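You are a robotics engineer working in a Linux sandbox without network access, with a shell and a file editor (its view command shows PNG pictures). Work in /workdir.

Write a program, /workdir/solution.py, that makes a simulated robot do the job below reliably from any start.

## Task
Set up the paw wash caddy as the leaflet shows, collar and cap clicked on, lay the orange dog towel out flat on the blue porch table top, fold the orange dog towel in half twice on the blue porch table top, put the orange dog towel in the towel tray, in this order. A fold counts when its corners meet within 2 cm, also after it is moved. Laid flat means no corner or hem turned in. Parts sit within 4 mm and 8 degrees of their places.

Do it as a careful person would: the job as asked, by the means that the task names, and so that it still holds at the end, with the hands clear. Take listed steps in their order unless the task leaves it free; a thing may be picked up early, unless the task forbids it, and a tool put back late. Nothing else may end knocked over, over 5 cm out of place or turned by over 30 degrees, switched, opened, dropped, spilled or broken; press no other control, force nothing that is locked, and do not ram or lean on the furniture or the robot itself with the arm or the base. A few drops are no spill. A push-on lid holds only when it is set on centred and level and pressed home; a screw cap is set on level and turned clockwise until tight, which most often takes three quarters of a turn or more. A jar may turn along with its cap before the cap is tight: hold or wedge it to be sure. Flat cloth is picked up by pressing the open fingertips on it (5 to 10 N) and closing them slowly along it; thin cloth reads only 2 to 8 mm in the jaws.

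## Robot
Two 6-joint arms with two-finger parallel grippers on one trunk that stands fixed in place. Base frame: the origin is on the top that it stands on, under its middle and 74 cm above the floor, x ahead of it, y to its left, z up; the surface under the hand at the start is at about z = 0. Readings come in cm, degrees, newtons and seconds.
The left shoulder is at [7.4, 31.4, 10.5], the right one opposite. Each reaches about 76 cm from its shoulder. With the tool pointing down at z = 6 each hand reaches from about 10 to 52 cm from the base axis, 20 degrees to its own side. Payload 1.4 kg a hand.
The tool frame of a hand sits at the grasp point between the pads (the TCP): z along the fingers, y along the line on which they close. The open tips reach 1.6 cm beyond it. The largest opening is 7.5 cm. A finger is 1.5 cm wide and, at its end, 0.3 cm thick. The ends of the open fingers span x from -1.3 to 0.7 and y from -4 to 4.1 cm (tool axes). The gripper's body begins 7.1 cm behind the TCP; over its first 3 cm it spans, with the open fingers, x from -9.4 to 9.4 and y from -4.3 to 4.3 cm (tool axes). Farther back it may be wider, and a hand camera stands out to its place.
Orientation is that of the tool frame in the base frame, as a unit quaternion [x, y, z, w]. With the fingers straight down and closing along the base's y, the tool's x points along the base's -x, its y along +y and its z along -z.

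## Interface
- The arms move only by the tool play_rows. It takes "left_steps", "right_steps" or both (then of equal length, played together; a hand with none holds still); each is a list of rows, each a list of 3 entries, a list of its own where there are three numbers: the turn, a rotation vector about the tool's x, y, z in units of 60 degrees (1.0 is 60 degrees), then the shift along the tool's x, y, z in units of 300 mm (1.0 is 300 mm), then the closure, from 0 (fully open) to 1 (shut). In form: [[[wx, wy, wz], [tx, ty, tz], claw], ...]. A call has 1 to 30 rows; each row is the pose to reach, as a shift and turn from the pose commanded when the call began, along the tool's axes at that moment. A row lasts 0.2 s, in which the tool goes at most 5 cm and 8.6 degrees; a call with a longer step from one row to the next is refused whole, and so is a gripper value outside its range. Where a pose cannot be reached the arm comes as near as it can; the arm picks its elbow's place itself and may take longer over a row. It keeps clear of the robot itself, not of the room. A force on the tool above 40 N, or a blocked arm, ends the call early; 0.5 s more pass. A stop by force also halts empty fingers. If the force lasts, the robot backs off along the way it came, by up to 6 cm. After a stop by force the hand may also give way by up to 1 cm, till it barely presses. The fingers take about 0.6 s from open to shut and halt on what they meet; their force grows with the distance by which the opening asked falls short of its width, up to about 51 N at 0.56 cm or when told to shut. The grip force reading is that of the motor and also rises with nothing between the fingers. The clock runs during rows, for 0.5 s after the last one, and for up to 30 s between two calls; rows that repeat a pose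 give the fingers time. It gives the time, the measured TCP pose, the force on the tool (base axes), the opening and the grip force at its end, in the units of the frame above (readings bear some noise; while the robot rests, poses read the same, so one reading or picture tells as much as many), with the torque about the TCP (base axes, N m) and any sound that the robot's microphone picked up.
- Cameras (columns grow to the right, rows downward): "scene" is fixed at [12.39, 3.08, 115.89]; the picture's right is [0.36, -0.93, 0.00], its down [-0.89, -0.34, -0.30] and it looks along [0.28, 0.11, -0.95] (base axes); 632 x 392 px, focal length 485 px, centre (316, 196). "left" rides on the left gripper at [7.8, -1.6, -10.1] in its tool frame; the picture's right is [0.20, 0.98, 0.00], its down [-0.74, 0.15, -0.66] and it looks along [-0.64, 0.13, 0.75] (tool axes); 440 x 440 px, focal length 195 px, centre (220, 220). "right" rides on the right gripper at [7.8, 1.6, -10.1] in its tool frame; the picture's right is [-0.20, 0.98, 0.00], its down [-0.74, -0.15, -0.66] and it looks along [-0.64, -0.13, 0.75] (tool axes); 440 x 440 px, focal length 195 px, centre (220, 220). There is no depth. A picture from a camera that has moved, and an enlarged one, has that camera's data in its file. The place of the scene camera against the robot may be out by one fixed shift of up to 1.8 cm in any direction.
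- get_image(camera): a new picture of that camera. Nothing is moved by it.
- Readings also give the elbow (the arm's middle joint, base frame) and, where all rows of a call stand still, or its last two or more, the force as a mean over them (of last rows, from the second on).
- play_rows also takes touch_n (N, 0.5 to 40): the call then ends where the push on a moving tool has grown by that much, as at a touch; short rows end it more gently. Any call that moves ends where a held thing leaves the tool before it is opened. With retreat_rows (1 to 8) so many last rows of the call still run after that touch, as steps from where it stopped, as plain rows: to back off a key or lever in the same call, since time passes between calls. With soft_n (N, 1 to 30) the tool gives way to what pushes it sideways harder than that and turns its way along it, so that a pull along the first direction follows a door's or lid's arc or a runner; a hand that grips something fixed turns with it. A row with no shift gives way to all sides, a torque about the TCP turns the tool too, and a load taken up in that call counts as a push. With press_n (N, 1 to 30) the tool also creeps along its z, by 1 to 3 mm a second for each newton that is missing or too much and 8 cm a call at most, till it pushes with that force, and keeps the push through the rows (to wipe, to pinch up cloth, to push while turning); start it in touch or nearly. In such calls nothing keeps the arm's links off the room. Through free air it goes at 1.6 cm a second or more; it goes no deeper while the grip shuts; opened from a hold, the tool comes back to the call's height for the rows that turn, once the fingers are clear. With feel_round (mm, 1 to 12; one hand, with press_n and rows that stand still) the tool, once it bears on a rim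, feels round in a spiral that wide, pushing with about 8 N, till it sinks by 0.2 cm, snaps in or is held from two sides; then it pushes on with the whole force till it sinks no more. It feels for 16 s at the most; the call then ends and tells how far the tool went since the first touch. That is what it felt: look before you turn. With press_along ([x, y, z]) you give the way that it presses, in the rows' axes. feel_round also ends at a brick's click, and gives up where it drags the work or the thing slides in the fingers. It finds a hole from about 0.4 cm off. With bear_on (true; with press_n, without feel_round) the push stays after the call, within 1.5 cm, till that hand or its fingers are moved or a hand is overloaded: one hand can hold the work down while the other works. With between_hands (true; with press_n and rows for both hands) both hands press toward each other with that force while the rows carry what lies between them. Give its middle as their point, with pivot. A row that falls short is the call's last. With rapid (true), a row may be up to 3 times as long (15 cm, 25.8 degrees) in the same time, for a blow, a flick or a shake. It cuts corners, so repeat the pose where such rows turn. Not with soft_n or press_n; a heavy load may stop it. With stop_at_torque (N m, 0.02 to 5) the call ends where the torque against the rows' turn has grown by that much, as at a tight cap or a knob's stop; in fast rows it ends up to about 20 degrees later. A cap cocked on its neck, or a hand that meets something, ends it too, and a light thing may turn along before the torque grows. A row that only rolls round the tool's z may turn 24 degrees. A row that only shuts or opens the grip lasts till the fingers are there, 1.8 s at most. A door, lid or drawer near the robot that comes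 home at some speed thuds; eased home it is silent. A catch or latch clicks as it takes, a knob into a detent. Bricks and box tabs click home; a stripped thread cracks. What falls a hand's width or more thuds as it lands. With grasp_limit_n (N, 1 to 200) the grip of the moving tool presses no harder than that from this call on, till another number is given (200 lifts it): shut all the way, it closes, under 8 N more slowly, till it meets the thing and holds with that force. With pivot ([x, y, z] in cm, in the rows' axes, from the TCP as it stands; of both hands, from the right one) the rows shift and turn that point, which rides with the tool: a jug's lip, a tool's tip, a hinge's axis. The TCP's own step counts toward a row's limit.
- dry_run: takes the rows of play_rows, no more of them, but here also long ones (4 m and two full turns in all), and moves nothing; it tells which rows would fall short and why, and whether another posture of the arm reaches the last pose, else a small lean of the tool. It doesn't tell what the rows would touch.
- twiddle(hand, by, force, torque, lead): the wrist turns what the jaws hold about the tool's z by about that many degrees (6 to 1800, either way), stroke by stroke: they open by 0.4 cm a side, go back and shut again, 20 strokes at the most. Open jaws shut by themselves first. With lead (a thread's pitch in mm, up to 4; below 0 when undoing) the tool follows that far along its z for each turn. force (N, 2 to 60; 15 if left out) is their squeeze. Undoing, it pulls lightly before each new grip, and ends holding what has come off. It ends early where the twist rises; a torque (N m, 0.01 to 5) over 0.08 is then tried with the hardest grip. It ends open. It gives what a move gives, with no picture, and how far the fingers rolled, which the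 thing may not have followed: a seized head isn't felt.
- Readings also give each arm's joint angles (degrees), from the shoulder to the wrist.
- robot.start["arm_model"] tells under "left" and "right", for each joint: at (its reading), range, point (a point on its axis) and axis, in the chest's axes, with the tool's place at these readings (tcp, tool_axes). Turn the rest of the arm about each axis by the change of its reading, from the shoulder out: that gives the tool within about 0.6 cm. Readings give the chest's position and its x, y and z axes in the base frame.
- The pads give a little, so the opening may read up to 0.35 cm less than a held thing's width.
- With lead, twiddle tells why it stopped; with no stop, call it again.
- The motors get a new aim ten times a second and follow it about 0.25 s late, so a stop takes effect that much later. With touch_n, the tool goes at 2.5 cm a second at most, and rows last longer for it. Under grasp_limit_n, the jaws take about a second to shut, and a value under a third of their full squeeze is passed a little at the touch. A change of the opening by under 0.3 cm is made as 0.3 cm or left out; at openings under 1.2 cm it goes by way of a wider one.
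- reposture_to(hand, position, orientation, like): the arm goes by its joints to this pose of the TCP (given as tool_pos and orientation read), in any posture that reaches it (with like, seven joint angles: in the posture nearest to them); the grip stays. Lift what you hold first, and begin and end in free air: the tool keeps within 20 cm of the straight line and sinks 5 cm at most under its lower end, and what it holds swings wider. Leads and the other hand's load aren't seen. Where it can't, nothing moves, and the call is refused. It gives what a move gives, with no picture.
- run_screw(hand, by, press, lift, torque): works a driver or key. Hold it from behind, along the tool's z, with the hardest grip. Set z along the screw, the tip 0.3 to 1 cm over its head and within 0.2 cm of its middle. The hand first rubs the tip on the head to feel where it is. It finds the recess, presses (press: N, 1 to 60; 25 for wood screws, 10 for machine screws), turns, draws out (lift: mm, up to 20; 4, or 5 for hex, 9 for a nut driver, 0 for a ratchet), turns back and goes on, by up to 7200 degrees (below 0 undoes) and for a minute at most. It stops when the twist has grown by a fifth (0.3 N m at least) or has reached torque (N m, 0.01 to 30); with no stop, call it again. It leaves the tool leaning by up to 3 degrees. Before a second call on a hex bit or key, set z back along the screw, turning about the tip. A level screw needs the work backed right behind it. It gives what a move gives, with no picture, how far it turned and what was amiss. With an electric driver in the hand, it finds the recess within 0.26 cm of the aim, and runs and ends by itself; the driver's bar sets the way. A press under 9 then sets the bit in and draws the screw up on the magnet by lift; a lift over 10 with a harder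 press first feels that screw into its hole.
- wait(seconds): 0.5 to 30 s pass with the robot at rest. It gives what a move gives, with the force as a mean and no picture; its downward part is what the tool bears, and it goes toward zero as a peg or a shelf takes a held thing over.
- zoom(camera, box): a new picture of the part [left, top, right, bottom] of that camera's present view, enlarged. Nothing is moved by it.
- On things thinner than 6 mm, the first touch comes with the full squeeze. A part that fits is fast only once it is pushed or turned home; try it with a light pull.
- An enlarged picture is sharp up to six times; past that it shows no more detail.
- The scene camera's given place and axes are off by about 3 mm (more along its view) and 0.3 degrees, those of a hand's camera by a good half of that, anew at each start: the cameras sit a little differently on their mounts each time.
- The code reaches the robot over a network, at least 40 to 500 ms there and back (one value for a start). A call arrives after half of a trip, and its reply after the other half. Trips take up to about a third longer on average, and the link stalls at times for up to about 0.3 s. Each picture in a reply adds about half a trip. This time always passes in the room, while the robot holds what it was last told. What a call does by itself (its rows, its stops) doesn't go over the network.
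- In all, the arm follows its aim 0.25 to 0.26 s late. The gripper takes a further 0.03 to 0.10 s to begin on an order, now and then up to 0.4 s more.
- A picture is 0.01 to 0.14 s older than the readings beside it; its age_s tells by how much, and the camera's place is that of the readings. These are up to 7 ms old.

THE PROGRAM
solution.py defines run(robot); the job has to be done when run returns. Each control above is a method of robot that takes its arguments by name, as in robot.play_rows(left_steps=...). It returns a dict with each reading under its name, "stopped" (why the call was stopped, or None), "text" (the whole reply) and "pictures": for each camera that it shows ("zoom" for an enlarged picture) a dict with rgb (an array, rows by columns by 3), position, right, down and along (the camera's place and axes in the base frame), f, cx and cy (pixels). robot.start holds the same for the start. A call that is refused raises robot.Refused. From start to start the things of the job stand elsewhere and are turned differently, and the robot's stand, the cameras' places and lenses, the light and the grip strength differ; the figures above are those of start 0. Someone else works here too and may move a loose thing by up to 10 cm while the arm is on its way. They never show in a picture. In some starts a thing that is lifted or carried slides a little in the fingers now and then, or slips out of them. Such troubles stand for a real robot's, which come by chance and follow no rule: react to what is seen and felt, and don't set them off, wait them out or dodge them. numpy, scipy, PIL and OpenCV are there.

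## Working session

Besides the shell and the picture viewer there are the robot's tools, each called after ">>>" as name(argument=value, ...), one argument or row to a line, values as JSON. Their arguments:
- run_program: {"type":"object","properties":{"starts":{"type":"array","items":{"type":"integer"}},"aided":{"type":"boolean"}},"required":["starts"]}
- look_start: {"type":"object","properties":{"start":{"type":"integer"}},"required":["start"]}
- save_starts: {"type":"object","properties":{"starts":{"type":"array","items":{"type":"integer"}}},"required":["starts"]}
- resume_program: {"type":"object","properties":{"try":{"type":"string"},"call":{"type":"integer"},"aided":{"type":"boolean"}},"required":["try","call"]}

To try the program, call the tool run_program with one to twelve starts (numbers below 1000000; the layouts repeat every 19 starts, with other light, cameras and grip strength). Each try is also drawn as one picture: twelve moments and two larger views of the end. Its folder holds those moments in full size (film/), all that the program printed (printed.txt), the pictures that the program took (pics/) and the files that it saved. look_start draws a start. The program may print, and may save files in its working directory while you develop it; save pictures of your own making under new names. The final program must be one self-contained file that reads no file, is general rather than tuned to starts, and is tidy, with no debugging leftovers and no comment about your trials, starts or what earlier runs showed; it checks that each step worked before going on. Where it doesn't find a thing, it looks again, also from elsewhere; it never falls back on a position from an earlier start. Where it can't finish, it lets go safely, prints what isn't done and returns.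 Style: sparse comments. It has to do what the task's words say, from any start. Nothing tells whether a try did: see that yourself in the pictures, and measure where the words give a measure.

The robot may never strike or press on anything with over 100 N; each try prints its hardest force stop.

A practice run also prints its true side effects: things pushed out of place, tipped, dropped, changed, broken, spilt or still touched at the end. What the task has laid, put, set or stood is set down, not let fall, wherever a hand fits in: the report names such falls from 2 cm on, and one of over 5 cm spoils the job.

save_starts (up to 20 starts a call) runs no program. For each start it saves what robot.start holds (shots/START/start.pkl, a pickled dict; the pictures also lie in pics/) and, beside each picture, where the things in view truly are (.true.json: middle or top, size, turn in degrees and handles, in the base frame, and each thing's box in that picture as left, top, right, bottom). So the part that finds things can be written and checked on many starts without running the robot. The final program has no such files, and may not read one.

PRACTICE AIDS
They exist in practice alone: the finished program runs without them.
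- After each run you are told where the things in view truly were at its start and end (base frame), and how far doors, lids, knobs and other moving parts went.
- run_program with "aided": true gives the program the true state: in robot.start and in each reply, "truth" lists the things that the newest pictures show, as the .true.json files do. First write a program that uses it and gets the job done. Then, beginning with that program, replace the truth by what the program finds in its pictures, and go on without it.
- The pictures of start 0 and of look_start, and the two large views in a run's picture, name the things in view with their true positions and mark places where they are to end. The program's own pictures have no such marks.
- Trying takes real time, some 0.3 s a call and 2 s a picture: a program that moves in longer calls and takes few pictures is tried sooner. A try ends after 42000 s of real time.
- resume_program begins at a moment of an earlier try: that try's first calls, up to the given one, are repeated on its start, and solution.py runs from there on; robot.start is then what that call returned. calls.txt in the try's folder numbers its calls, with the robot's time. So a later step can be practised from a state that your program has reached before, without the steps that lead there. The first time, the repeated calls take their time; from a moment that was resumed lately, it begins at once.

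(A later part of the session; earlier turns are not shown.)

View /workdir/v/a.png

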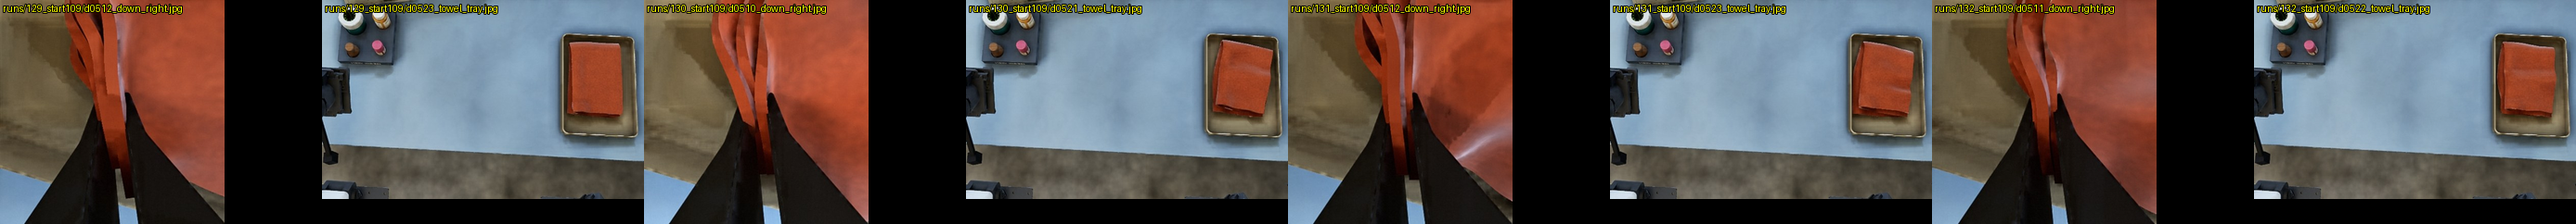

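```bash
cd /workdir; cp -r src /tmp/src_ctx10; cat src/m_job.py src/e_parts.py src/f_find.py
```

```text
class Worker(Body):
    """Looking and getting about among the things on the table."""

    def __init__(self, robot):
        super().__init__(robot)
        self.cameras = {name: View.of(pic) for name, pic in robot.start['pictures'].items()}
        self.survey = Survey(self, self.cameras['scene'].T)
        self.posts = {'unknown': PARTS_BLANKET, 'towel': (42, -10, 24, 7.5), 'mast': (0, 0, 6, 150)}
        self.tables = {}
        self.load = {arm: NOTHING for arm in self.arms}
        self.filled = []
        self.marks = {'caddy': Caddy(self.filled), 'tray': Tray()}
        self.index = {}

    def place(self, name):
        return flat_pose(self.survey.places[self.index[name]])

    @property
    def caddy(self):
        return self.place('caddy')

    def look(self, arm=None, at=None, pad=0.0):
        """A picture of a hand's camera or the scene camera, enlarged on the points `at` if given."""
        name = 'scene' if arm is None else arm.side
        T = self.survey.scene() if arm is None else arm.camera()
        whole = self.cameras[name].at(T)
        if at is not None:
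            at = np.atleast_2d(at)
            uv = whole.project(at)
            size = np.array(whole.rgb.shape[1::-1])
            rim = 3 + pad * whole.f / np.linalg.norm(at - whole.eye, axis=1).min()
            lo, hi = np.clip(uv.min(0) - rim, 0, size), np.clip(uv.max(0) + rim, 0, size)
            half = size * np.clip(((hi - lo) / size).max(), 1 / 6, 1) / 2
            if half[0] < 0.45 * size[0]:
                mid = np.clip((lo + hi) / 2, half, size - half)
                box = np.rint(np.r_[mid - half, mid + half]).astype(int).tolist()
                return View.of(self.call('zoom', camera=name, box=box)['pictures']['zoom']).at(T)
        return View.of(self.call('get_image', camera=name)['pictures'][name]).at(T)

    def hand(self, arm, q=None, opening=None, loaded=True):
        centres, radii = hand_balls(arm, arm.opening if opening is None else opening)
        if loaded:
            centres, radii = join((centres, radii), self.load[arm])
        return apply(arm.pose(q), centres), radii

    def robot_balls(self):
        return join(*[part for arm in self.arms for part in (self.hand(arm), arm.links())])

    def blockers(self):
        return self.robot_balls()

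    def evidence(self, arm=None, at=None, pad=0.0):
        name = 'scene' if arm is None else arm.side
        balls = join(*[b for a in self.arms for b in (self.hand(a, loaded=a is not arm), a.links())])
        if name not in self.tables:
            self.tables[name] = table_tone(self.look(arm), balls)
        return Evidence(self.look(arm, at, pad), self.tables[name], balls)

    def clear(self, arm, path, opening=None, ignore=()):
        """The least distance of the hand and its load from the things about and from its own shoulder."""
        centres, radii = join(hand_balls(arm, arm.opening if opening is None else opening), self.load[arm])
        posts = np.vstack([post for name, post in self.posts.items() if name not in ignore]
                          + [(*arm.base[:2], 0, 15)])
        least = 20.0
        for q in path:
            posts[-1, 2] = np.interp(q[2], [124, 131], [6.5, 9])
            c = apply(arm.pose(q), centres)
            near = posts[np.hypot(*(posts[:, :2] - c[:, :2].mean(0)).T) < posts[:, 2] + 22]
            if len(near):
                out = np.hypot(c[:, None, 0] - near[:, 0], c[:, None, 1] - near[:, 1]) - near[:, 2]
                up = c[:, None, 2] - near[:, 3]
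                d = np.hypot(np.maximum(out, 0), np.maximum(up, 0)) + np.minimum(np.maximum(out, up), 0)
                least = min(least, (d.min(1) - radii).min())
        return least

    def ground_room(self, arm, q):
        centres, radii = self.hand(arm, q, loaded=False)
        return (centres[:, 2] - radii).min()

    def upward(self, arm, q, height):
        """Joint angles over the same spot at this height, leaning out as far as that needs."""
        T = arm.pose(q)
        axis = np.cross(toward(arm.bearing(T[:3, 3])), UP)
        for lean in range(0, 70, 4):
            high = arm.ik(frame([T[0, 3], T[1, 3], max(height, T[2, 3])], turn(axis * np.radians(lean)) @ T[:3, :3]), q)
            if high is not None:
                return high
        return q

    def travel(self, arm, goal, claw=None, speed=4.0, ignore=()):
        """Goes to these joint angles, over the things on the table."""
        if goal is None:
            raise Failed(f'a place is out of reach of the {arm.side} hand')
        if not arm.synced:
            self.sync(arm)
        need = min(2.0, self.clear(arm, [arm.q], None, ignore) - 0.2, self.clear(arm, [goal], None, ignore) - 0.2)
        floor = min(3.0, *[self.hand(arm, q)[0][:, 2].min() - 0.3 for q in (arm.q, goal)])
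        best = (-99, None)
        for height in (None, 12, 15, 18, 21, 24, 28):
            stops = [goal] if height is None else [self.upward(arm, arm.q, height), self.upward(arm, goal, height), goal]
            path = self.split(arm, stops, 2.5)
            low = min(self.hand(arm, q)[0][:, 2].min() for q in path)
            room = min(self.clear(arm, path, None, ignore), need + low - floor)
            best = max(best, (room, stops), key=lambda b: b[0])
            if room >= need:
                break
        dbg('travel', arm.side, arm.pose(goal)[:3, 3], 'height', height, 'room', round(best[0], 1), round(need, 1))  #DBG
        stops = best[1]
        stops[-1] = self.lead(arm, stops)[-1]
        rows = self.split(arm, stops, speed)
        reply = self.play({arm: rows}, None if claw is None else {arm: claw})
        if reply['stopped']:
            if 'left the tool' not in reply['stopped']:
                reached = np.argmin(np.abs(rows - arm.q).max(1))
                self.play({arm: self.split(arm, rows[:max(1, reached - 1)][::-1][:8], speed)})
            raise Failed(f"the {arm.side} hand was stopped on its way: {reply['stopped']}")

    def park(self, arms, region):
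        """Folds the arms back to where they hide the least of these points from the scene camera."""
        view = self.cameras['scene'].at(self.survey.scene())
        for arm in arms:
            options = []
            for swing in (0, 25, 50, 75, 100):
                for radius in (17, 24):
                    q = arm.ik(hand_pose(arm.base + radius * toward(arm.out * swing) + 22 * UP, arm.out * swing, 32))
                    if q is not None:
                        hides = hidden(view, region, join(self.hand(arm, q), arm.links(q))).mean()
                        options.append((hides + 1e-4 * np.abs(q - arm.q).max(), q))
            self.travel(arm, min(options, key=lambda o: o[0])[1])

    def viewpoint(self, arm, spot, targets, yaw, pitch, roll=0, share=0.9):
        """Joint angles near the given hand pose from which the camera sees the targets past the fingers."""
        whole = self.cameras[arm.side]
        tries = sorted((abs(a) + 1.5 * abs(b), a, b) for a in range(-60, 61, 10) for b in range(-24, 41, 8))
        for _, a, b in tries:
            T = hand_pose(spot, yaw + a, pitch + b, roll)
            view = whole.at(T @ arm.lens())
            seen = view.inside(view.project(targets), 25) & ((targets - view.eye) @ view.T[:3, 2] > 3)
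            if seen.mean() < share:
                continue
            q = arm.ik(T, margin=5)
            if q is not None and self.clear(arm, [q]) > 2.5 and (seen & ~hidden(view, targets, self.hand(arm, q))).mean() >= share:
                return q
        return None

    def outline(self, name):
        half = self.marks[name].half
        return apply(self.place(name), sides(half, 0.5, CADDY_TOP)[0][::3])

    def sight_mark(self, name, arm, reach=0.0, turns=(0,)):
        """Fits a landmark in a new picture and adds it to the survey. Tells if it showed."""
        mark, C, here = self.marks[name], self.place(name), self.survey.places[self.index[name]]
        view = self.look(arm, self.outline(name), reach + 1)
        if reach:
            C = flat_pose(search_mark(view, mark, here, reach, here[2] + np.array(turns), mark.half[0] / 30)[0])
        C, H, matched = fit_mark(view, mark, C, self.blockers())
        D = inv(self.place(name)) @ C  #DBG
        dbg('sight', name, arm and arm.side, D[:3, 3], np.degrees(turn_of(D[:3, :3])), round(matched, 2))  #DBG
        dbg_part('mark', view, [(mark, C)])  #DBG
        if matched < 0.6:
            return False
        self.survey.add(self.index[name], arm, None if arm is None else arm.q, view, C, H)
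        self.survey.solve()
        return True

    def find_mark(self, name, arm, around):
        """Finds a landmark with the scene camera, moving this arm aside if need be."""
        for attempt in range(3):
            place, score = search_mark(self.look(), self.marks[name], around, 40, np.arange(-180, 180, 5), 0.5)
            dbg('find', name, place, round(score, 2))  #DBG
            self.index[name] = len(self.survey.places)
            self.survey.places.append(place)
            if score > 0.45 and self.sight_mark(name, None, 1.5, (-3, 0, 3)):
                return
            self.survey.places.pop()
            swing = arm.out * (100 - 40 * attempt)
            self.travel(arm, arm.ik(hand_pose(arm.base + 22 * toward(swing) + 22 * UP, swing, 32)))
        raise Failed(f'the {name} was not found')

    def moved(self, name):
        """Tells if the scene camera shows a landmark in a new place, and notes that place."""
        old, mark = self.index[name], self.marks[name]
        here, view = self.survey.places[old], self.look(None, self.outline(name), 12)
        matched = fit_mark(view, mark, self.place(name), self.blockers())[2]
        dbg('moved?', name, round(matched, 2))  #DBG
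        if matched > 0.55:
            return False
        if name == 'caddy' and len(self.filled) > 3:
            mark = Caddy(HOLES)
        place, score = search_mark(view, mark, here, 12, here[2] + np.arange(-36, 37, 4), mark.half[0] / 20)
        dbg('moved?', name, place - here, round(score, 2))  #DBG
        if score < 0.4 or np.abs((place - here) / [1.0, 1.0, 5]).max() < 1:
            return False
        self.index[name] = len(self.survey.places)
        self.survey.places.append(place)
        if self.sight_mark(name, None, 0.5):
            return True
        self.index[name] = old
        self.survey.places.pop()
        return False

    def calibrate(self, arm, name, spots, share=0.9, least=4):
        """Looks at a landmark from many postures. spots: bearing, radius, height, pitch and roll of the hand."""
        sightings = self.survey.sightings
        for attempt in range(3):
            first = len(sightings)
            for bearing, radius, height, pitch, roll in spots:
                bearing += (0, 5, -5)[attempt]
                spot = arm.base + radius * toward(bearing) + height * UP
                targets = self.outline(name)
                yaw = bearing + 0.5 * wrap(heading(targets.mean(0) - spot + 12 * toward(bearing)) - bearing)
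                q = self.viewpoint(arm, spot, targets, yaw, pitch, roll, share)
                if q is not None:
                    self.travel(arm, q)
                    known = sum(s[0] is arm for s in sightings)
                    self.sight_mark(name, arm, 7 if known < 2 else 3, np.arange(-8, 9, 2) if known < 3 else (0,))
            self.park([arm], self.outline(name))
            last = len(sightings)
            if self.moved(name):
                del sightings[first:last]
                self.survey.solve(3)
            elif sum(s[0] is arm for s in sightings) >= least:
                self.survey.solve(3)
                return
        raise Failed(f'the {arm.side} hand camera did not see the {name} often enough')

    def ready_left(self):
        for arm in self.arms:
            arm.aim = self.upward(arm, arm.q, arm.read[2, 3] + 1.5)
            self.sync(arm)
        self.park(self.arms, PARTS_AREA)
        self.find_mark('caddy', self.left, (45, 20))
        self.calibrate(self.left, 'caddy', LEFT_SPOTS, least=6)

    def ready_right(self):
        self.park(self.arms, grid((22, 58), (-48, 20), 6, 2.0))
        self.find_mark('tray', self.right, (45, -25))
        self.fence_tray()
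        self.calibrate(self.right, 'tray', RIGHT_SPOTS, 0.65)
        self.calibrate(self.right, 'caddy', FAR_SPOTS, 0.7)

    def fence_tray(self):
        ground = apply(self.place('tray'), grid((-12, 12), (-8, 8), 2))
        self.posts['tray'] = np.c_[ground[:, :2], [(2.3, CADDY_TOP)] * len(ground)]


PARTS_BLANKET = [(45, 15, 26, 10.5), (45, 50, 26, 10.5)]
PARTS_AREA = grid((22, 58), (0, 62), 6, 2.0)
LEFT_SPOTS = [(0, 36, 18, 22, 0), (8, 40, 20, 28, 25), (-10, 43, 16, 22, -30), (-35, 36, 16, 12, 0),
              (-45, 25, 16, 8, -35), (0, 21, 17, 10, 30), (5, 28, 24, 35, -20), (45, 24, 16, 8, 0),
              (35, 34, 17, 15, 35), (20, 42, 17, 22, -15), (-20, 42, 20, 30, 10)]
RIGHT_SPOTS = [(0, 22, 19, 12, -20), (0, 32, 22, 22, 15), (5, 42, 22, 30, -10), (-20, 42, 18, 25, 30),
               (-35, 27, 17, 8, 0), (22, 46, 17, 28, -25), (35, 36, 16, 12, 0), (45, 25, 16, 8, 30),
               (20, 30, 27, 35, -30), (25, 38, 12, 10, 20)]
FAR_SPOTS = [(55, 48, 18, 30, 0), (45, 53, 16, 35, -25), (60, 38, 17, 15, 25)]
class Part:
    """A turned part. profile: (radius, height, colour up to the next point), from the foot's rim to the axis."""

    def __init__(self, name, profile, grip, rims=()):
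        self.name, self.grip, self.rims = name, grip, rims
        self.r, self.z = (np.array([p[k] for p in profile], float) for k in (0, 1))
        self.colours = [p[2] for p in profile[:-1]]
        self.radius, self.height = self.r.max(), self.z.max()
        self.normal = unit(np.stack([np.diff(self.z), -np.diff(self.r)], 1))
        self.width = 2 * self.radius_at(grip)
        self.skin = self.spread()

    def radius_at(self, z):
        return np.interp(z, self.z + 1e-4 * np.arange(len(self.z)), self.r, left=0, right=0)

    def balls(self, T):
        """Balls that roughly fill the part at pose T."""
        size = min(self.radius, self.height / 2)
        levels = np.linspace(0.6 * size, self.height - 0.6 * size, int(self.height / size) + 1)
        c, r = [(0, 0, z) for z in levels], [min(size, self.radius_at(z)) for z in levels]
        if self.radius > size:
            c, r = c + list(ring(self.radius - size + 0.2, size, 10)[0]), r + [size] * 10
        return apply(T, c), np.array(r) + 0.15

    def covers(self, T, eye, X, slack=0.0):
        """Which of the points X the part hides from the eye."""
        back = inv(T)
        X, eye = apply(back, X), apply(back, eye)
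        way = unit(eye - X)
        nearest = ((self.height / 2 * UP - X) * way).sum(1)
        t = nearest[:, None] + np.linspace(-1, 1, 50) * (self.height / 2 + self.radius)
        Y = X[:, None] + way[:, None] * t[..., None]
        solid = (Y[..., 2] > -slack) & (Y[..., 2] < self.height + slack)
        reach = self.radius_at(np.clip(Y[..., 2], 0.01, self.height - 0.05)) + slack
        return (solid & (np.hypot(Y[..., 0], Y[..., 1]) < reach) & (t > 0.05)).any(1)

    def outline(self, eye):
        """Points of its edges as seen from `eye` (own axes), with their tangents and outward ways."""
        far, side = np.hypot(eye[0], eye[1]) + 1e-6, np.arctan2(eye[1], eye[0])
        P, tangent, outward = [], [], []
        normals = np.vstack([[0, -1], self.normal])
        for k, (r, z) in enumerate(zip(self.r[:-1], self.z[:-1])):
            a, b = normals[k], normals[k + 1]
            p, n = ring(r, z, int(20 + 16 * r))
            face = [((n * m[0] + m[1] * UP) * (eye - p)).sum(1) > 0 for m in (a, b)]
            if a[0] * b[1] - a[1] * b[0] > 1e-3:
                on = face[0] != face[1]
                mid = unit(a + b)
                P, tangent, outward = P + [p[on]], tangent + [np.cross(UP, n[on])], outward + [n[on] * mid[0] + mid[1] * UP]
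            length = np.hypot(self.r[k + 1] - r, self.z[k + 1] - z)
            cos = (r - b[1] * (eye[2] - z) / b[0]) / far if b[0] > 0.05 else 2
            if abs(cos) < 1 and length > 0.4:
                t = (np.arange(int(length / 0.25)) + 0.5)[:, None] / int(length / 0.25)
                for angle in side + np.arccos(cos) * vec(1, -1):
                    n = toward(np.degrees(angle))
                    lo, hi = n * r + z * UP, n * self.r[k + 1] + self.z[k + 1] * UP
                    P, tangent = P + [lo + t * (hi - lo)], tangent + [np.tile(unit(hi - lo), (len(t), 1))]
                    outward = outward + [np.tile(n * b[0] + b[1] * UP, (len(t), 1))]
        P, tangent, outward = np.vstack(P), np.vstack(tangent), np.vstack(outward)
        seen = ~self.covers(np.eye(4), eye, P + 0.06 * outward)
        P, tangent, outward = P[seen], tangent[seen], outward[seen]
        for r, z in self.rims:
            p, n = ring(r, z, int(20 + 16 * r))
            on = ((eye - p) * n).sum(1) > (0 if r < self.radius_at(z - 0.02) - 0.05 else 0.3 * far)
            on &= eye[2] > z + 1 or r > self.radius_at(z - 0.02) - 0.05
            P, tangent, outward = np.vstack([P, p[on]]), np.vstack([tangent, np.cross(UP, n[on])]), np.vstack([outward, n[on]])
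        return P, tangent, outward

    def spread(self):
        """Points spread over its surface, with normals, areas and colours."""
        out = []
        for k, colour in enumerate(self.colours):
            length = np.hypot(self.r[k + 1] - self.r[k], self.z[k + 1] - self.z[k])
            rows = int(length / 1.3) + 1
            for t in (np.arange(rows) + 0.5) / rows if colour else ():
                r, z = (v[k] + t * (v[k + 1] - v[k]) for v in (self.r, self.z))
                for p, n in zip(*ring(r, z, 10)):
                    out.append((p, n * self.normal[k, 0] + self.normal[k, 1] * UP, r * length / rows, colour))
        return [np.array(column) for column in zip(*out)]


PARTS = {part.name: part for part in (
    Part('washer', [(2.8, 0, 'teal'), (2.8, 6.8, None), (2.63, 6.85, 'teal'), (2.63, 8.2, 'teal'),
                    (2.33, 8.2, None), (0, 8.2, None)], 5.6, [(2.33, 8.2)]),
    Part('liner', [(2.2, 0, 'lime'), (2.2, 8.9, 'lime'), (1.8, 8.9, None), (0, 8.9, None)], 8.3),
    Part('collar', [(3.0, 0, 'white'), (3.0, 2.5, 'white'), (2.8, 2.7, 'white'), (1.7, 2.7, None),
                    (0, 2.7, None)], 2.05, [(1.7, 2.7)]),
    Part('soap', [(1.9, 0, 'amber'), (1.9, 2.7, 'label'), (1.9, 6.7, 'amber'), (1.9, 8.05, 'amber'),
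                  (1.75, 8.2, 'amber'), (1.4, 8.2, 'white'), (1.4, 9.85, 'white'), (1.27, 10, 'white'),
                  (0, 10, None)], 6.6),
    Part('brush', [(1.6, 0, 'bristle'), (1.6, 1.8, 'wood'), (1.6, 3.1, 'wood'), (0.85, 4.0, 'wood'),
                   (1.2, 5.2, 'wood'), (1.2, 6.6, 'wood'), (0.9, 7, 'wood'), (0, 7, None)], 5.8),
    Part('balm', [(1.3, 0, 'pink'), (1.3, 2.5, 'label'), (1.3, 4.8, 'pink'), (1.3, 5.7, 'pink'), (1.18, 5.8, None),
                  (0.97, 5.8, 'wax'), (0.97, 7.3, 'wax'), (0.8, 7.5, 'wax'), (0, 7.5, None)], 4.9),
    Part('cap', [(1.3, 0, 'pink'), (1.3, 1.95, 'pink'), (1.17, 2.1, 'pink'), (0, 2.1, None)], 2.0))}


def tones(rgb, blur=0.8):
    """Two logarithmic colour ratios and the brightness."""
    L = np.log(blurred(rgb, blur) + 12)
    return np.dstack([L[..., 0] - L[..., 1], L[..., 2] - L[..., 1], L.mean(2)])


def fit_part(view, part, T, spread, mask, slack=0.6, squash=0.0):
    """Fits a part's edges from its rough pose T. spread: how far it may shift along its own axes (cm), tilt
    about its grip point (degrees) and be squashed along its y (percent). mask tests for hidden points.
    Gives the pose, the share of edge that matched and the squash."""
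    x, prior = np.zeros(6), np.diag(1 / np.maximum(spread, 1e-3) ** 2)
    img, centre = tones(view.rgb, 1.0) * np.float32([1, 1, 0.3]), upright(part.grip * UP)

    def moved(x):
        return T @ centre @ twist(x * DEG6 * [1, 1, 1, 1, 1, 0]) @ inv(centre)

    def shaped(x):
        return moved(x) @ np.diag([1, 1 - (squash + x[5]) / 100, 1, 1])

    def residual(x):
        return ((view.project(apply(shaped(x), P)) - found) * n).sum(1) / max(0.5, 0.2 * pixels)

    for reach in (slack, 0.5 * slack, 0.2, 0.12):
        now = shaped(x)
        P, tangent, outward = part.outline(apply(np.linalg.inv(now), view.eye))
        W = apply(now, P)
        keep = view.inside(view.project(W), 4) & ~mask(view, W)
        if keep.sum() < 12:
            return T, 0.0, squash
        P, W, R = P[keep], W[keep], now[:3, :3]
        u, n = edge_normals(view, W, tangent[keep] @ R.T, outward[keep] @ R.T)
        pixels = reach * view.f / np.linalg.norm(W.mean(0) - view.eye)
        found, power = search_edges(img, u, n, max(2.0, pixels), lambda a, b: np.linalg.norm(a - b, axis=2))
        x, _ = fit_steps(residual, x, np.clip(power / 0.1, 0, 1) / 6, prior)
    return moved(x), ((np.abs(residual(x)) < 2.5) & (power > 0.04)).mean(), squash + x[5]
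# Hue (degrees), its spread, least saturation and the range of brightness, all against the table top.
COLOURS = {'teal': (176, 16, 0.42, -2.4, 0.2), 'lime': (253, 14, 0.5, -2.0, 0.5), 'pink': (18, 14, 0.42, -1.9, 0.3),
           'amber': (300, 13, 0.42, -1.4, 0.4), 'wood': (312, 12, 0.38, -2.4, -0.3), 'wax': (293, 18, 0.18, -0.7, 0.7),
           'towel': (331, 10, 0.6, -2.8, 0.2)}
TABLE_TINT = vec(-0.17, 0.14)


def tints(rgb, blur=0.7):
    L = np.log(blurred(rgb, blur) + 4)
    return np.dstack([L[..., 0] - L[..., 1], L[..., 2] - L[..., 1], L.mean(2)])


def table_tone(view, blockers):
    """The tints of the bare table top in this view."""
    X = np.array([(x, y, 0) for x in range(24, 58) for y in range(-22, 68)], float)
    uv = view.project(X)
    t = sample(tints(view.rgb), uv[view.inside(uv) & ~hidden(view, X, blockers)])
    t = t[(np.abs(t[:, :2] - TABLE_TINT).max(1) < 0.3) & (t[:, 2] > np.median(t[:, 2]) - 0.15)]
    if len(t) < 20:
        raise Failed('the table top is not in view')
    return np.median(t[t[:, 1] - t[:, 0] >= np.percentile(t[:, 1] - t[:, 0], 30)], 0)


def ramp(v, lo, hi):
    return np.clip((v - lo) / (hi - lo), 0, 1)


def colour_maps(rgb, table, names=None):
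    """How well each pixel fits each colour, from 0 to 1."""
    t = tints(rgb) - np.float32(np.r_[table[:2] - TABLE_TINT, table[2]])
    a, b, light = t[..., 0], t[..., 1], t[..., 2]
    hue, strength = np.degrees(np.arctan2(b, a)), np.hypot(a, b)
    maps = {name: np.exp(-(wrap(hue - h) / (1.3 * spread)) ** 4) * ramp(strength, 0.6 * least, least)
            * ramp(light, lo - 0.3, lo) * ramp(light, hi + 0.3, hi)
            for name, (h, spread, least, lo, hi) in COLOURS.items() if names is None or name in names}
    if 'wood' in maps:
        maps['wood'] *= 1 - 0.8 * cv2.dilate(cv2.erode(maps['towel'], np.ones((3, 3))), np.ones((5, 5)))
    pale = ramp(np.hypot(a - 0.03, b + 0.04), 0.24, 0.14) * ramp(b - a, 0.2, 0.08)
    maps['white'] = pale * ramp(light, -1.3, -0.9)
    maps['label'] = ramp(np.hypot(a - 0.1, b + 0.13), 0.35, 0.2) * ramp(light, -1.4, -1.0)
    if 'wax' in maps:
        maps['wax'] = np.maximum(maps['wax'], ramp(light, -0.1, 0.1) * ramp(b, 0.0, -0.05) * ramp(strength, 0.4, 0.3))
    maps['red'] = ramp(a, 0.18, 0.46) * ramp(b, 0.15, 0.0)
    maps['bristle'] = ramp(np.hypot(a - 0.05, b + 0.15), 0.35, 0.2) * ramp(light, -0.1, -0.4) * ramp(light, -2.2, -1.8)
    return {name: m.astype(np.float32) for name, m in maps.items()}


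def silhouette(view, part, T, grow=0.0):
    """Convex outline of a part in the picture."""
    P = np.vstack([ring(r + grow, z + grow * np.sign(z - 1), 14)[0] for r, z in zip(part.r[:-1], part.z[:-1])])
    return cv2.convexHull(np.clip(view.project(apply(T, P)), -3000, 3000).astype(np.int32))


class Evidence:
    """The colours of a view, and which of its pixels are free of the robot and of what is known."""

    def __init__(self, view, table, blockers):
        self.view, self.maps = view, colour_maps(view.rgb, table)
        self.free = np.ones(view.rgb.shape[:2], np.float32)
        depth = (blockers[0] - view.eye) @ view.T[:3, 2]
        for uv, far, r in zip(view.project(blockers[0]), depth, blockers[1]):
            if far > r + 0.5 and np.abs(uv).max() < 3000:
                cv2.circle(self.free, (int(uv[0]), int(uv[1])), int(view.f * r / far + 1), 0, -1)
        self.free[[0, -1]], self.free[:, [0, -1]] = 0, 0

    def explain(self, part, T):
        if (T[:3, 3] - self.view.eye) @ self.view.T[:3, 2] > 4:
            cv2.fillConvexPoly(self.free, silhouette(self.view, part, T, 0.25), 0)

    def rate(self, part, R, spots):
        """For the part, turned by R, at each of these spots: how well it fits, and how much of it shows."""
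        view = self.view
        P, N, area, colours = part.skin
        W = spots[:, None] + P @ R.T
        way = unit(view.eye - W)
        uv = view.project(W)
        shown = area * np.clip((way * (N @ R.T)).sum(2) - 0.15, 0, 1) * ((W - view.eye) @ view.T[:3, 2] > 3)
        weight = shown * sample(self.free, uv)
        fits, counts = 0, 0
        for colour in set(colours):
            on = colours == colour
            m = np.maximum(self.maps[colour], 0.8 * self.maps[colours[0]]) if colour == 'label' else self.maps[colour]
            total = weight[:, on].sum(1) + 1e-9
            fits, counts = fits + (sample(m, uv[:, on]) * weight[:, on]).sum(1) / total ** 0.5, counts + total ** 0.5
        # Just outside of it, its colours should end.
        axis, middle = R[:, 2], spots + R[:, 2] * part.height / 2
        sight = unit(view.eye - middle)
        across = unit(np.cross(sight, axis) + 1e-6)
        ahead = np.cross(across, sight)
        flat = np.cross(across, axis)
        halo = [middle + t * part.height * axis + s * (part.radius + 0.7) * across for t in (-0.35, 0, 0.35) for s in (1, -1)]
        halo += [middle + s * (part.height / 2 * axis + 0.7 * ahead + k * flat * part.radius_at(part.height / 2 * (1 + 0.95 * s)))
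                 + d * 0.6 * part.radius * across for s in (1, -1) for d in (-1, 0, 1)
                 for k in [np.sign((sight * axis).sum(1))[:, None] * (1 - 0.2 * abs(d))]]
        uv = view.project(np.stack(halo, 1))
        own = np.max([self.maps[c] for c in set(colours) - {'label', 'bristle'}], 0)
        spill = sample(own * self.free, uv).mean(1)
        return fits / counts - 0.9 * spill, weight.sum(1) / (shown.sum(1) + 1e-9)


def rate_all(evidence, part, R, spots):
    """Scores of the part at these spots over all the views, and how much was seen of it."""
    rated = np.array([e.rate(part, R, spots) for e in evidence])
    seen = rated[:, 1] ** 2
    return (rated[:, 0] * seen).sum(0) / (seen.sum(0) + 0.15), seen.sum(0)


def grid(xs, ys, step, z=0.0):
    X, Y = np.meshgrid(np.arange(xs[0], xs[1] + 1e-6, step), np.arange(ys[0], ys[1] + 1e-6, step))
    return np.stack([X.ravel(), Y.ravel(), np.full(X.size, z)], 1)


def search_standing(evidence, part, spots):
    """Where among these spots the part stands, and the score of that."""
    likely = np.zeros(len(spots), bool)
    for e in evidence:
        own = np.max([e.maps[c] for c in set(part.skin[3]) - {'label', 'bristle'}], 0)
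        likely |= sample(cv2.dilate(own * e.free, np.ones((5, 5))), e.view.project(spots + (part.height - 0.3) * UP + [0.8 * part.r[-2], 0, 0])) > 0.3
    if not likely.any():
        return spots[0], 0.0
    spot = spots[likely][rate_all(evidence, part, np.eye(3), spots[likely])[0].argmax()]
    near = spot + grid((-0.9, 0.9), (-0.9, 0.9), 0.15)
    score = rate_all(evidence, part, np.eye(3), near)[0]
    return near[score > score.max() - 0.04].mean(0), score.max()


def lying(middle, yaw, part):
    """The pose of a part on its side, its top toward the heading yaw."""
    R = turn([0, 0, np.radians(yaw)]) @ turn([0, np.pi / 2, 0])
    return frame(middle * [1, 1, 0] + part.radius * UP - part.height / 2 * R[:, 2], R)


def search_lying(evidence, part, spots, yaws=range(0, 360, 15)):
    """The pose in which the part lies with its middle near one of these spots, and the score of that."""
    votes = 0
    for e in evidence:
        own = cv2.dilate(np.max([e.maps[c] for c in set(part.skin[3])], 0), np.ones((3, 3)))
        uv = e.view.project(spots + part.radius * UP)
        votes = votes + sample(e.free, uv) * (sample(own, uv) - 0.3)
    spots = spots[np.argsort(-votes)[:150]]
    for step in (0, 1):
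        poses = [lying(np.zeros(3), yaw, part) for yaw in yaws]
        score = np.array([rate_all(evidence, part, T[:3, :3], spots + T[:3, 3])[0] for T in poses])
        k, n = np.unravel_index(score.argmax(), score.shape)
        spot, yaw = spots[n], yaws[k]
        spots, yaws = spot + grid((-0.8, 0.8), (-0.8, 0.8), 0.2), yaw + np.arange(-12, 13, 3)
    return lying(spot, yaw, part), score.max()


def carve(evidence, colour, xs, ys, top):
    """Posts (x, y, radius, height) wherever all views show this colour."""
    ground = grid(xs, ys, 1.5)
    height = np.zeros(len(ground))
    for z in np.arange(0.5, top, 1.0):
        seen = vetoes = 0
        for e in evidence:
            uv = e.view.project(ground + z * UP)
            free = (sample(e.free, uv) > 0.9) & ((ground + z * UP - e.view.eye) @ e.view.T[:3, 2] > 3)
            shows = sample(cv2.morphologyEx(e.maps[colour], cv2.MORPH_CLOSE, np.ones((9, 9))), uv) > 0.3
            seen, vetoes = seen + (free & shows), vetoes + (free & ~shows)
        height[(seen > 0) & (vetoes == 0) & ((height > 0) | (z < 3))] = z + 0.5
    return np.c_[ground[:, :2], np.full(len(ground), 0.7), height][height > 0]
```

```bash
cd /workdir && for s in 104 106 108; do echo "=== $s"; grep -nE "FAILED|reply|lying|set down|\] plan|STOPPED|Failed" runs/062_start$s/log.txt | cut -c1-190 | head -24; done; grep -lE "left the tool" runs/0{38,43,62}_*/log.txt | head -0; for r in runs/0{28,38,43,62}_*; do echo $r $(grep -E "FAILED (washer|liner|collar|soap|brush|balm|cap) " $r/log.txt | sed -E 's/^\[[^]]*\] FAILED //' | cut -c1-50 | head -3 | tr '\n' ';'); done
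```

```text
=== 104
42:[45 t=74 r=110] plan washer [  2.44  28.   -30.52]
74:[82 t=137 r=220] plan liner [ 2.08 40.   33.53]
106:[119 t=195 r=328] plan collar [  2.6  20.  -23.4]
117:[134 t=218 r=365]    reply play_rows stopped in row 5 (left hand): the held thing left the tool; the commanded pose is now the measured one {'stopped in row 5 (left hand)': 'the held thi
118:[134 t=218 r=365] FAILED collar the left hand was stopped on its way: stopped in row 5 (left hand): the held thing left the tool; the commanded pose is now the measured one
128:[153 t=251 r=407] scan lying collar [42.12 23.37  3.  ] -59.99999999999999 0.67
130:[153 t=251 r=409] scan lying soap [27.25 23.28  1.9 ] 48.00000000000001 0.42
132:[153 t=251 r=410] scan lying brush [34.2  47.08  1.6 ] 51.0 0.61
134:[153 t=251 r=412] scan lying balm [37.01 56.9   1.3 ] -81.00000000000001 0.52
136:[153 t=251 r=412] scan lying cap [35.86 54.26  1.3 ] 45.0 0.95
144:[166 t=278 r=437] scan lying collar [40.23 18.72  3.  ] 29.999999999999996 0.68
146:[166 t=278 r=439] scan lying soap [27.65 23.48  1.9 ] 48.00000000000001 0.42
148:[166 t=278 r=439] scan lying brush [34.86 47.4   1.6 ] 48.00000000000001 0.55
150:[166 t=278 r=440] scan lying balm [37.01 56.9   1.3 ] -81.00000000000001 0.47
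152:[166 t=278 r=441] scan lying cap [36.14 54.38  1.3 ] 51.0 0.95
153:[166 t=278 r=443] plan collar [   2.06   20.   -104.54]
156:[168 t=292 r=452] FAILED collar a part was moved
166:[186 t=328 r=483] scan lying collar [40.34 18.92  3.  ] 21.0 0.67
168:[186 t=328 r=485] scan lying soap [27.25 23.28  1.9 ] 48.00000000000001 0.41
170:[186 t=328 r=486] scan lying brush [34.26 47.4   1.6 ] 48.00000000000001 0.58
172:[186 t=328 r=488] scan lying balm [37.01 56.9   1.3 ] -81.00000000000001 0.5
174:[186 t=328 r=488] scan lying cap [36.14 54.38  1.3 ] 51.0 0.95
175:[186 t=328 r=491] plan collar [   1.93   20.   -104.15]
178:[188 t=343 r=500] FAILED collar a part was moved
=== 106
42:[45 t=69 r=98] plan washer [  2.51  24.   -22.96]
45:[47 t=78 r=107] FAILED washer a part was moved
55:[65 t=109 r=148] scan lying washer [32.35 20.46  2.8 ] 42.0 0.7
57:[65 t=109 r=148] scan lying liner [20.78 23.07  2.2 ] 57.00000000000001 0.6
59:[65 t=109 r=149] scan lying collar [46.32 45.23  3.  ] 59.99999999999999 0.78
61:[65 t=109 r=150] scan lying soap [17.98 37.86  1.9 ] 99.0 0.51
63:[65 t=109 r=151] scan lying brush [28.18 41.    1.6 ] 66.0 0.63
65:[65 t=109 r=152] scan lying balm [12.26 43.1   1.3 ] 26.999999999999993 0.44
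67:[65 t=109 r=153] scan lying cap [25.04 19.23  1.3 ] -23.999999999999996 0.96
68:[65 t=109 r=154] plan washer [ 2.45 24.   -3.64]
92:[91 t=154 r=234] plan liner [ 2.04 36.   29.93]
118:[122 t=198 r=322] plan collar [ 2.6  20.   24.63]
146:[154 t=238 r=405]    reply play_rows None {'heard': 'snap'}
150:[158 t=243 r=414] plan soap [ 1.43 32.   47.22]
159:[171 t=262 r=434]    reply play_rows stopped in row 8 (left hand): the held thing left the tool; the commanded pose is now the measured one {'heard': 'thud', 'stopped in row 8 (left hand
160:[171 t=262 r=434] FAILED soap the left hand was stopped on its way: stopped in row 8 (left hand): the held thing left the tool; the commanded pose is now the measured one
170:[190 t=292 r=464] scan lying soap [28.54 39.38  1.9 ] -171.00000000000003 0.78
172:[190 t=292 r=465] scan lying brush [27.69 41.06  1.6 ] 57.00000000000001 0.61
174:[190 t=292 r=466] scan lying balm [12.25 42.56  1.3 ] 33.0 0.47
176:[190 t=292 r=467] scan lying cap [24.86 19.28  1.3 ] -27.000000000000014 0.96
180:[193 t=301 r=474] FAILED soap the soap lies out of reach
190:[211 t=331 r=506] scan lying soap [28.29 39.64  1.9 ] -167.99999999999997 0.78
192:[211 t=331 r=507] scan lying brush [27.69 41.06  1.6 ] 57.00000000000001 0.62
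194:[211 t=331 r=510] scan lying balm [12.25 42.16  1.3 ] 33.0 0.45
=== 108
42:[45 t=64 r=98] plan washer [  2.2   28.   -62.05]
63:[71 t=104 r=174] plan liner [ 2.2  40.    2.76]
74:[86 t=123 r=203]    reply play_rows stopped in row 1 (left hand): the held thing left the tool; the commanded pose is now the measured one {'stopped in row 1 (left hand)': 'the held thing
75:[86 t=123 r=203] FAILED liner the left hand was stopped on its way: stopped in row 1 (left hand): the held thing left the tool; the commanded pose is now the measured one
85:[105 t=148 r=236] scan lying liner [33.95 31.2   2.2 ] 0.0 0.72
87:[105 t=148 r=237] scan lying collar [61.23 41.12  3.  ] 29.999999999999996 0.66
89:[105 t=148 r=240] scan lying soap [32.06 12.14  1.9 ] -45.000000000000014 0.41
91:[105 t=148 r=241] scan lying brush [40.38 30.7   1.6 ] 93.0 0.48
93:[105 t=148 r=242] scan lying balm [31.44 49.43  1.3 ] 72.0 0.43
95:[105 t=148 r=242] scan lying cap [32.55 51.55  1.3 ] 87.0 0.95
99:[108 t=155 r=251] FAILED liner the liner lies out of reach
109:[126 t=180 r=284] scan lying liner [34.4 31.5  2.2] -9.0 0.71
111:[126 t=180 r=285] scan lying collar [60.8  41.79  3.  ] 26.999999999999993 0.65
113:[126 t=180 r=287] scan lying soap [32.06 12.14  1.9 ] -45.000000000000014 0.4
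115:[126 t=180 r=288] scan lying brush [35.7  36.22  1.6 ] 3.0000000000000004 0.41
117:[126 t=180 r=289] scan lying balm [31.44 49.43  1.3 ] 72.0 0.43
119:[126 t=180 r=289] scan lying cap [32.12 51.86  1.3 ] 63.0 0.95
123:[129 t=187 r=298] lying plan liner (np.float64(-0.46042788626156417), (np.float64(4.45), 0, -10))
129:[137 t=199 r=321] set down [38.35 59.57  2.2 ] [ 0.6 -0.8  0. ] 9.524567669478484
139:[149 t=228 r=373] lying plan liner (0.8, (np.float64(7.300000000000001), 0, 0))
145:[157 t=244 r=398] set down [38.35 59.57  2.2 ] [ 0.6 -0.8  0. ] 9.524567669478484
155:[168 t=265 r=428] lying plan liner (1.78, (np.float64(7.300000000000001), 0, -30))
161:[176 t=282 r=446] set down [29. 32.  0.] [0. 0. 1.] 15.65
168:[184 t=298 r=468] plan liner [ 2.02 40.   35.05]
runs/028_start20
runs/028_start24
runs/028_start29
runs/028_start33
runs/038_start38
runs/038_start41 liner the left hand cannot reach [54. 34. 19.];liner the place for the liner is out of reach;
runs/038_start42
runs/038_start43 balm a part was moved;
runs/038_start44
runs/038_start45
runs/038_start46 balm the place for the balm is not where it was;
runs/038_start47
runs/043_start41 washer the left hand was stopped on its way: stopp;washer a part was moved;washer a part was moved;
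runs/043_start43 balm a part was moved;
runs/043_start44
runs/043_start46
runs/043_start48
runs/043_start49 washer the place for the washer is not where it wa;liner the left hand was stopped on its way: stoppe;liner a part was moved;
runs/043_start50
runs/043_start51 cap the cap does not go in;
runs/043_start52 cap a part was moved;
runs/043_start53
runs/043_start54 washer the washer does not go in;liner a part was moved;liner a part was moved;
runs/043_start55 brush the place for the brush is not where it was;balm the place for the balm is not where it was;balm the place for the balm is not where it was;
runs/062_start100 cap the cap does not go in;
runs/062_start101
runs/062_start102
runs/062_start103 cap the cap does not go in;
runs/062_start104 collar the left hand was stopped on its way: stopp;collar a part was moved;collar a part was moved;
runs/062_start105 balm a part was moved;
runs/062_start106 washer a part was moved;soap the left hand was stopped on its way: stopped;soap the soap lies out of reach;
runs/062_start107 cap the cap does not go in;cap the cap does not go in;cap the cap does not go in;
runs/062_start108 liner the left hand was stopped on its way: stoppe;liner the liner lies out of reach;
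runs/062_start109 cap the cap does not go in;
runs/062_start110 liner the liner does not go all the way in;cap the cap does not go in;
runs/062_start111 cap the cap does not go in;cap the cap does not go in;cap the cap does not go in;
```

```bash
cd /workdir && for s in 104 106 108; do ls runs/062_start$s | grep -E "failed|end" | head -8 | tr '\n' ' '; echo; done; sed -n 123,200p runs/062_start108/log.txt | grep -vE "travel|scan" | cut -c1-170 | head -70; ls runs/062_start104/pics | sed -n 75,100p | tr '\n' ' '
```

```text
ck_failed_135.pkl ck_failed_169.pkl ck_failed_189.pkl ck_failed_209.pkl ck_failed_229.pkl ck_failed_249.pkl ck_failed_269.pkl d0135_failed.jpg 
ck_failed_172.pkl ck_failed_194.pkl ck_failed_215.pkl ck_failed_236.pkl ck_failed_257.pkl ck_failed_278.pkl ck_failed_299.pkl ck_failed_48.pkl 
ck_failed_109.pkl ck_failed_87.pkl d0087_failed.jpg d0108_end.jpg d0109_failed.jpg d0129_end.jpg d0149_end.jpg d0168_end.jpg 
[129 t=187 r=298] lying plan liner (np.float64(-0.46042788626156417), (np.float64(4.45), 0, -10))
[131 t=190 r=302] see liner [-0.35  0.05 -0.01] 0.33 0.71
[134 t=197 r=311] grip 3.92 4.4 9.2
[135 t=197 r=313] gripped [-0.07  0.27 -0.  ] [87.44 -2.56] 0.27 0.2 [ 0.12  0.32 -1.39]
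[137 t=199 r=317] held liner [ 0.19  0.   -0.  ] [-1.29 -0.03] [0.27 0.25 0.33] true [ 0.28  0.35 -1.41]
[137 t=199 r=321] set down [38.35 59.57  2.2 ] [ 0.6 -0.8  0. ] 9.524567669478484
[139 t=207 r=337] held liner [-7.32  0.01  0.82] [36.71 -0.06] [0.17 0.19 0.31] true [ 0.1  -0.23  2.82]
[141 t=213 r=350] held liner [-0.22  0.08  0.01] [ 1.46 -0.38] [0.59 0.59 0.29] true [-0.68  1.05  1.72]
[143 t=215 r=356] held liner [-0.    0.02 -0.  ] [-0.05 -0.14] [0.67 0.65 0.3 ] true [-0.7   1.01  1.53]
[143 t=215 r=356] down [[ 0.6  -0.8   0.02]
 [38.22 59.31  4.74]]
[148 t=228 r=371] see liner [ 1.18 -1.44 -0.01] 0.86 0.86
[149 t=228 r=373] end 1 0.98770905 0.42060298 0.16779348
[149 t=228 r=373] lying plan liner (0.8, (np.float64(7.300000000000001), 0, 0))
[151 t=235 r=380] see liner [-0.2  -0.11  0.11] 0.92 0.86
[154 t=242 r=388] grip 4.05 4.4 7.1
[155 t=242 r=389] gripped [-0.35  0.2  -0.07] [ 40.65 -49.35] 0.89 2.8 [-0.47  0.32  0.03]
[157 t=244 r=394] held liner [ 0.09  0.01 -0.01] [-0.5  -0.04] [0.85 0.85 0.85] true [-0.22  0.37  0.13]
[157 t=244 r=398] set down [38.35 59.57  2.2 ] [ 0.6 -0.8  0. ] 9.524567669478484
[159 t=249 r=407] held liner [ 0.05  0.01 -0.  ] [-0.22 -0.08] [0.86 0.86 0.86] true [-0.3   0.31  0.13]
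[161 t=252 r=412] held liner [-0.08 -0.01  0.01] [0.52 0.06] [0.86 0.86 0.86] true [-0.51  0.29  0.01]
[163 t=253 r=416] held liner [-0.01  0.01 -0.  ] [ 0.05 -0.03] [0.85 0.86 0.88] true [-0.33  0.21  0.02]
[163 t=253 r=416] down [[ 0.59 -0.81 -0.  ]
 [38.34 59.55  2.24]]
[167 t=265 r=425] see liner [ 0.1   0.07 -0.01] 0.91 0.86
[168 t=265 r=428] end 1 1.0768577 0.45825687 0.18686335
[168 t=265 r=428] lying plan liner (1.78, (np.float64(7.300000000000001), 0, -30))
[170 t=272 r=433] see liner [-0.09 -0.36  0.09] 0.91 0.73
[173 t=280 r=438] grip 3.97 4.4 14.9
[174 t=280 r=439] gripped [-0.19  0.19  0.04] [ 35.93 -54.07] 0.75 5.9 [-0.43  0.2   0.11]
[176 t=282 r=442] held liner [ 0.09  0.   -0.02] [-0.61 -0.06] [0.81 0.85 0.75] true [-0.31  0.2   0.22]
[176 t=282 r=446] set down [29. 32.  0.] [0. 0. 1.] 15.65
[178 t=290 r=457] held liner [-0.   -0.03 -0.04] [0.02 0.07] [0.77 0.77 0.79] true [-0.21  0.17 -0.03]
[180 t=292 r=460] held liner [-0.    0.01 -0.01] [-0.   -0.14] [0.75 0.8  0.75] true [-0.14  0.06  0.08]
[182 t=294 r=463] held liner [-0.02 -0.   -0.02] [ 0.12 -0.02] [0.7  0.74 0.76] true [-0.07  0.13  0.05]
[182 t=294 r=463] down [[-0.01  0.01  1.  ]
 [29.03 32.03  0.3 ]]
[184 t=298 r=468] plan liner [ 2.02 40.   35.05]
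[186 t=301 r=471] see liner [0.56 0.38 0.07] 0.81 0.87
[189 t=305 r=474] see liner [-0.5  -0.45 -0.05] 0.93 0.86
[189 t=305 r=474] at grasp [-0.43  0.23  0.46] 1.0452559252255902
[191 t=308 r=477] see liner [ 0.04  0.06 -0.01] 0.86 0.86
[191 t=308 r=477] at grasp [ 0.13  0.   -0.08] 0.5654611036223591
[192 t=311 r=479] grip 4.0 4.4 11.6
[193 t=311 r=480] gripped [ 0.03  0.04 -0.03] [ 0.03 -0.02] 0.78 4.7 [ 0.01  0.23 -0.07]
[195 t=312 r=483] held liner [ 0.09  0.   -0.01] [-0.58 -0.14] [0.72 0.74 0.7 ] true [0.29 0.17 0.06]
[197 t=318 r=490] held liner [-0.14  0.01 -0.  ] [-0.74 -0.08] [0.91 0.97 0.94] true [0.23 0.25 0.02]
[198 t=318 r=492] seat [0.07 0.05 0.14] 0.89
[200 t=321 r=495] held liner [-0.02  0.01  0.01] [0.12 0.  ] [0.88 0.88 0.61] true [0.02 0.17 0.22]
[201 t=321 r=497] seat [-0.14 -0.01  0.15] 0.7
[201 t=321 r=497] hover [0.15 0.01 1.  ] [11.01  0.49]
[203 t=324 r=501] held liner [-0. -0.  0.] [0.02 0.05] [0.87 0.92 0.9 ] true [-0.03  0.19  0.23]
[204 t=324 r=502] seat [-0.14 -0.04  0.13] 0.69
[204 t=324 r=502] hover [-0.3   0.05  1.13] [11.02  0.86]
[205 t=327 r=504] in [ 0.17  0.03 -0.03] [10.61  0.44] [ 0.2  -1.12  0.9  -1.31  0.88 -0.24]
[206 t=330 r=509] in [ 0.14  0.03 -1.23] [3.64 0.22] [ 0.14 -1.81  1.3  -1.76  0.6   0.45]
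[207 t=330 r=510] held liner [0.02 0.01 0.  ] [-0.16 -0.05] [0.8  0.82 0.58] true [0.05 0.06 0.14]
[207 t=330 r=510] entered? [ 0.17  0.04 -1.23] [3.48 0.16]
[209 t=335 r=517] held liner [-0.05  0.01  0.01] [0.32 0.  ] [0.84 0.84 0.28] true [-0.08  0.01  0.04]
[209 t=335 r=517] in [-0.03  0.03 -6.24] [ 0.38 -0.15] want -6.8
[212 t=338 r=521] SEATED liner [ 0.   -0.23  0.37] [-0.26  0.44] 1.0  [-0.04  0.03 -0.15]
[212 t=338 r=523] plan collar [ 2.6  20.   29.28]
[214 t=343 r=526] see collar [-0.22 -0.23  0.12] 0.99 0.87
[220 t=348 r=532] see collar [-0.04 -0.08  0.02] 0.98 0.86
[220 t=348 r=532] at grasp [-0.61 -0.01 -0.07] 0.594722392812385
[222 t=351 r=535] see collar [-0.04 -0.   -0.02] 0.99 0.84
[222 t=351 r=535] at grasp [ 0.05 -0.04 -0.06] 0.22401165029364023
080_zoom.json 080_zoom.png 083_zoom.json 083_zoom.png 084_left.json 084_left.png 086_zoom.json 086_zoom.png 087_zoom.json 087_zoom.png 090_zoom.json 090_zoom.png 091_zoom.json 091_zoom.png 095_zoom.json 095_zoom.png 097_zoom.json 097_zoom.png 101_zoom.json 101_zoom.png 103_zoom.json 103_zoom.png 104_zoom.json 104_zoom.png 105_zoom.json 105_zoom.png 
```

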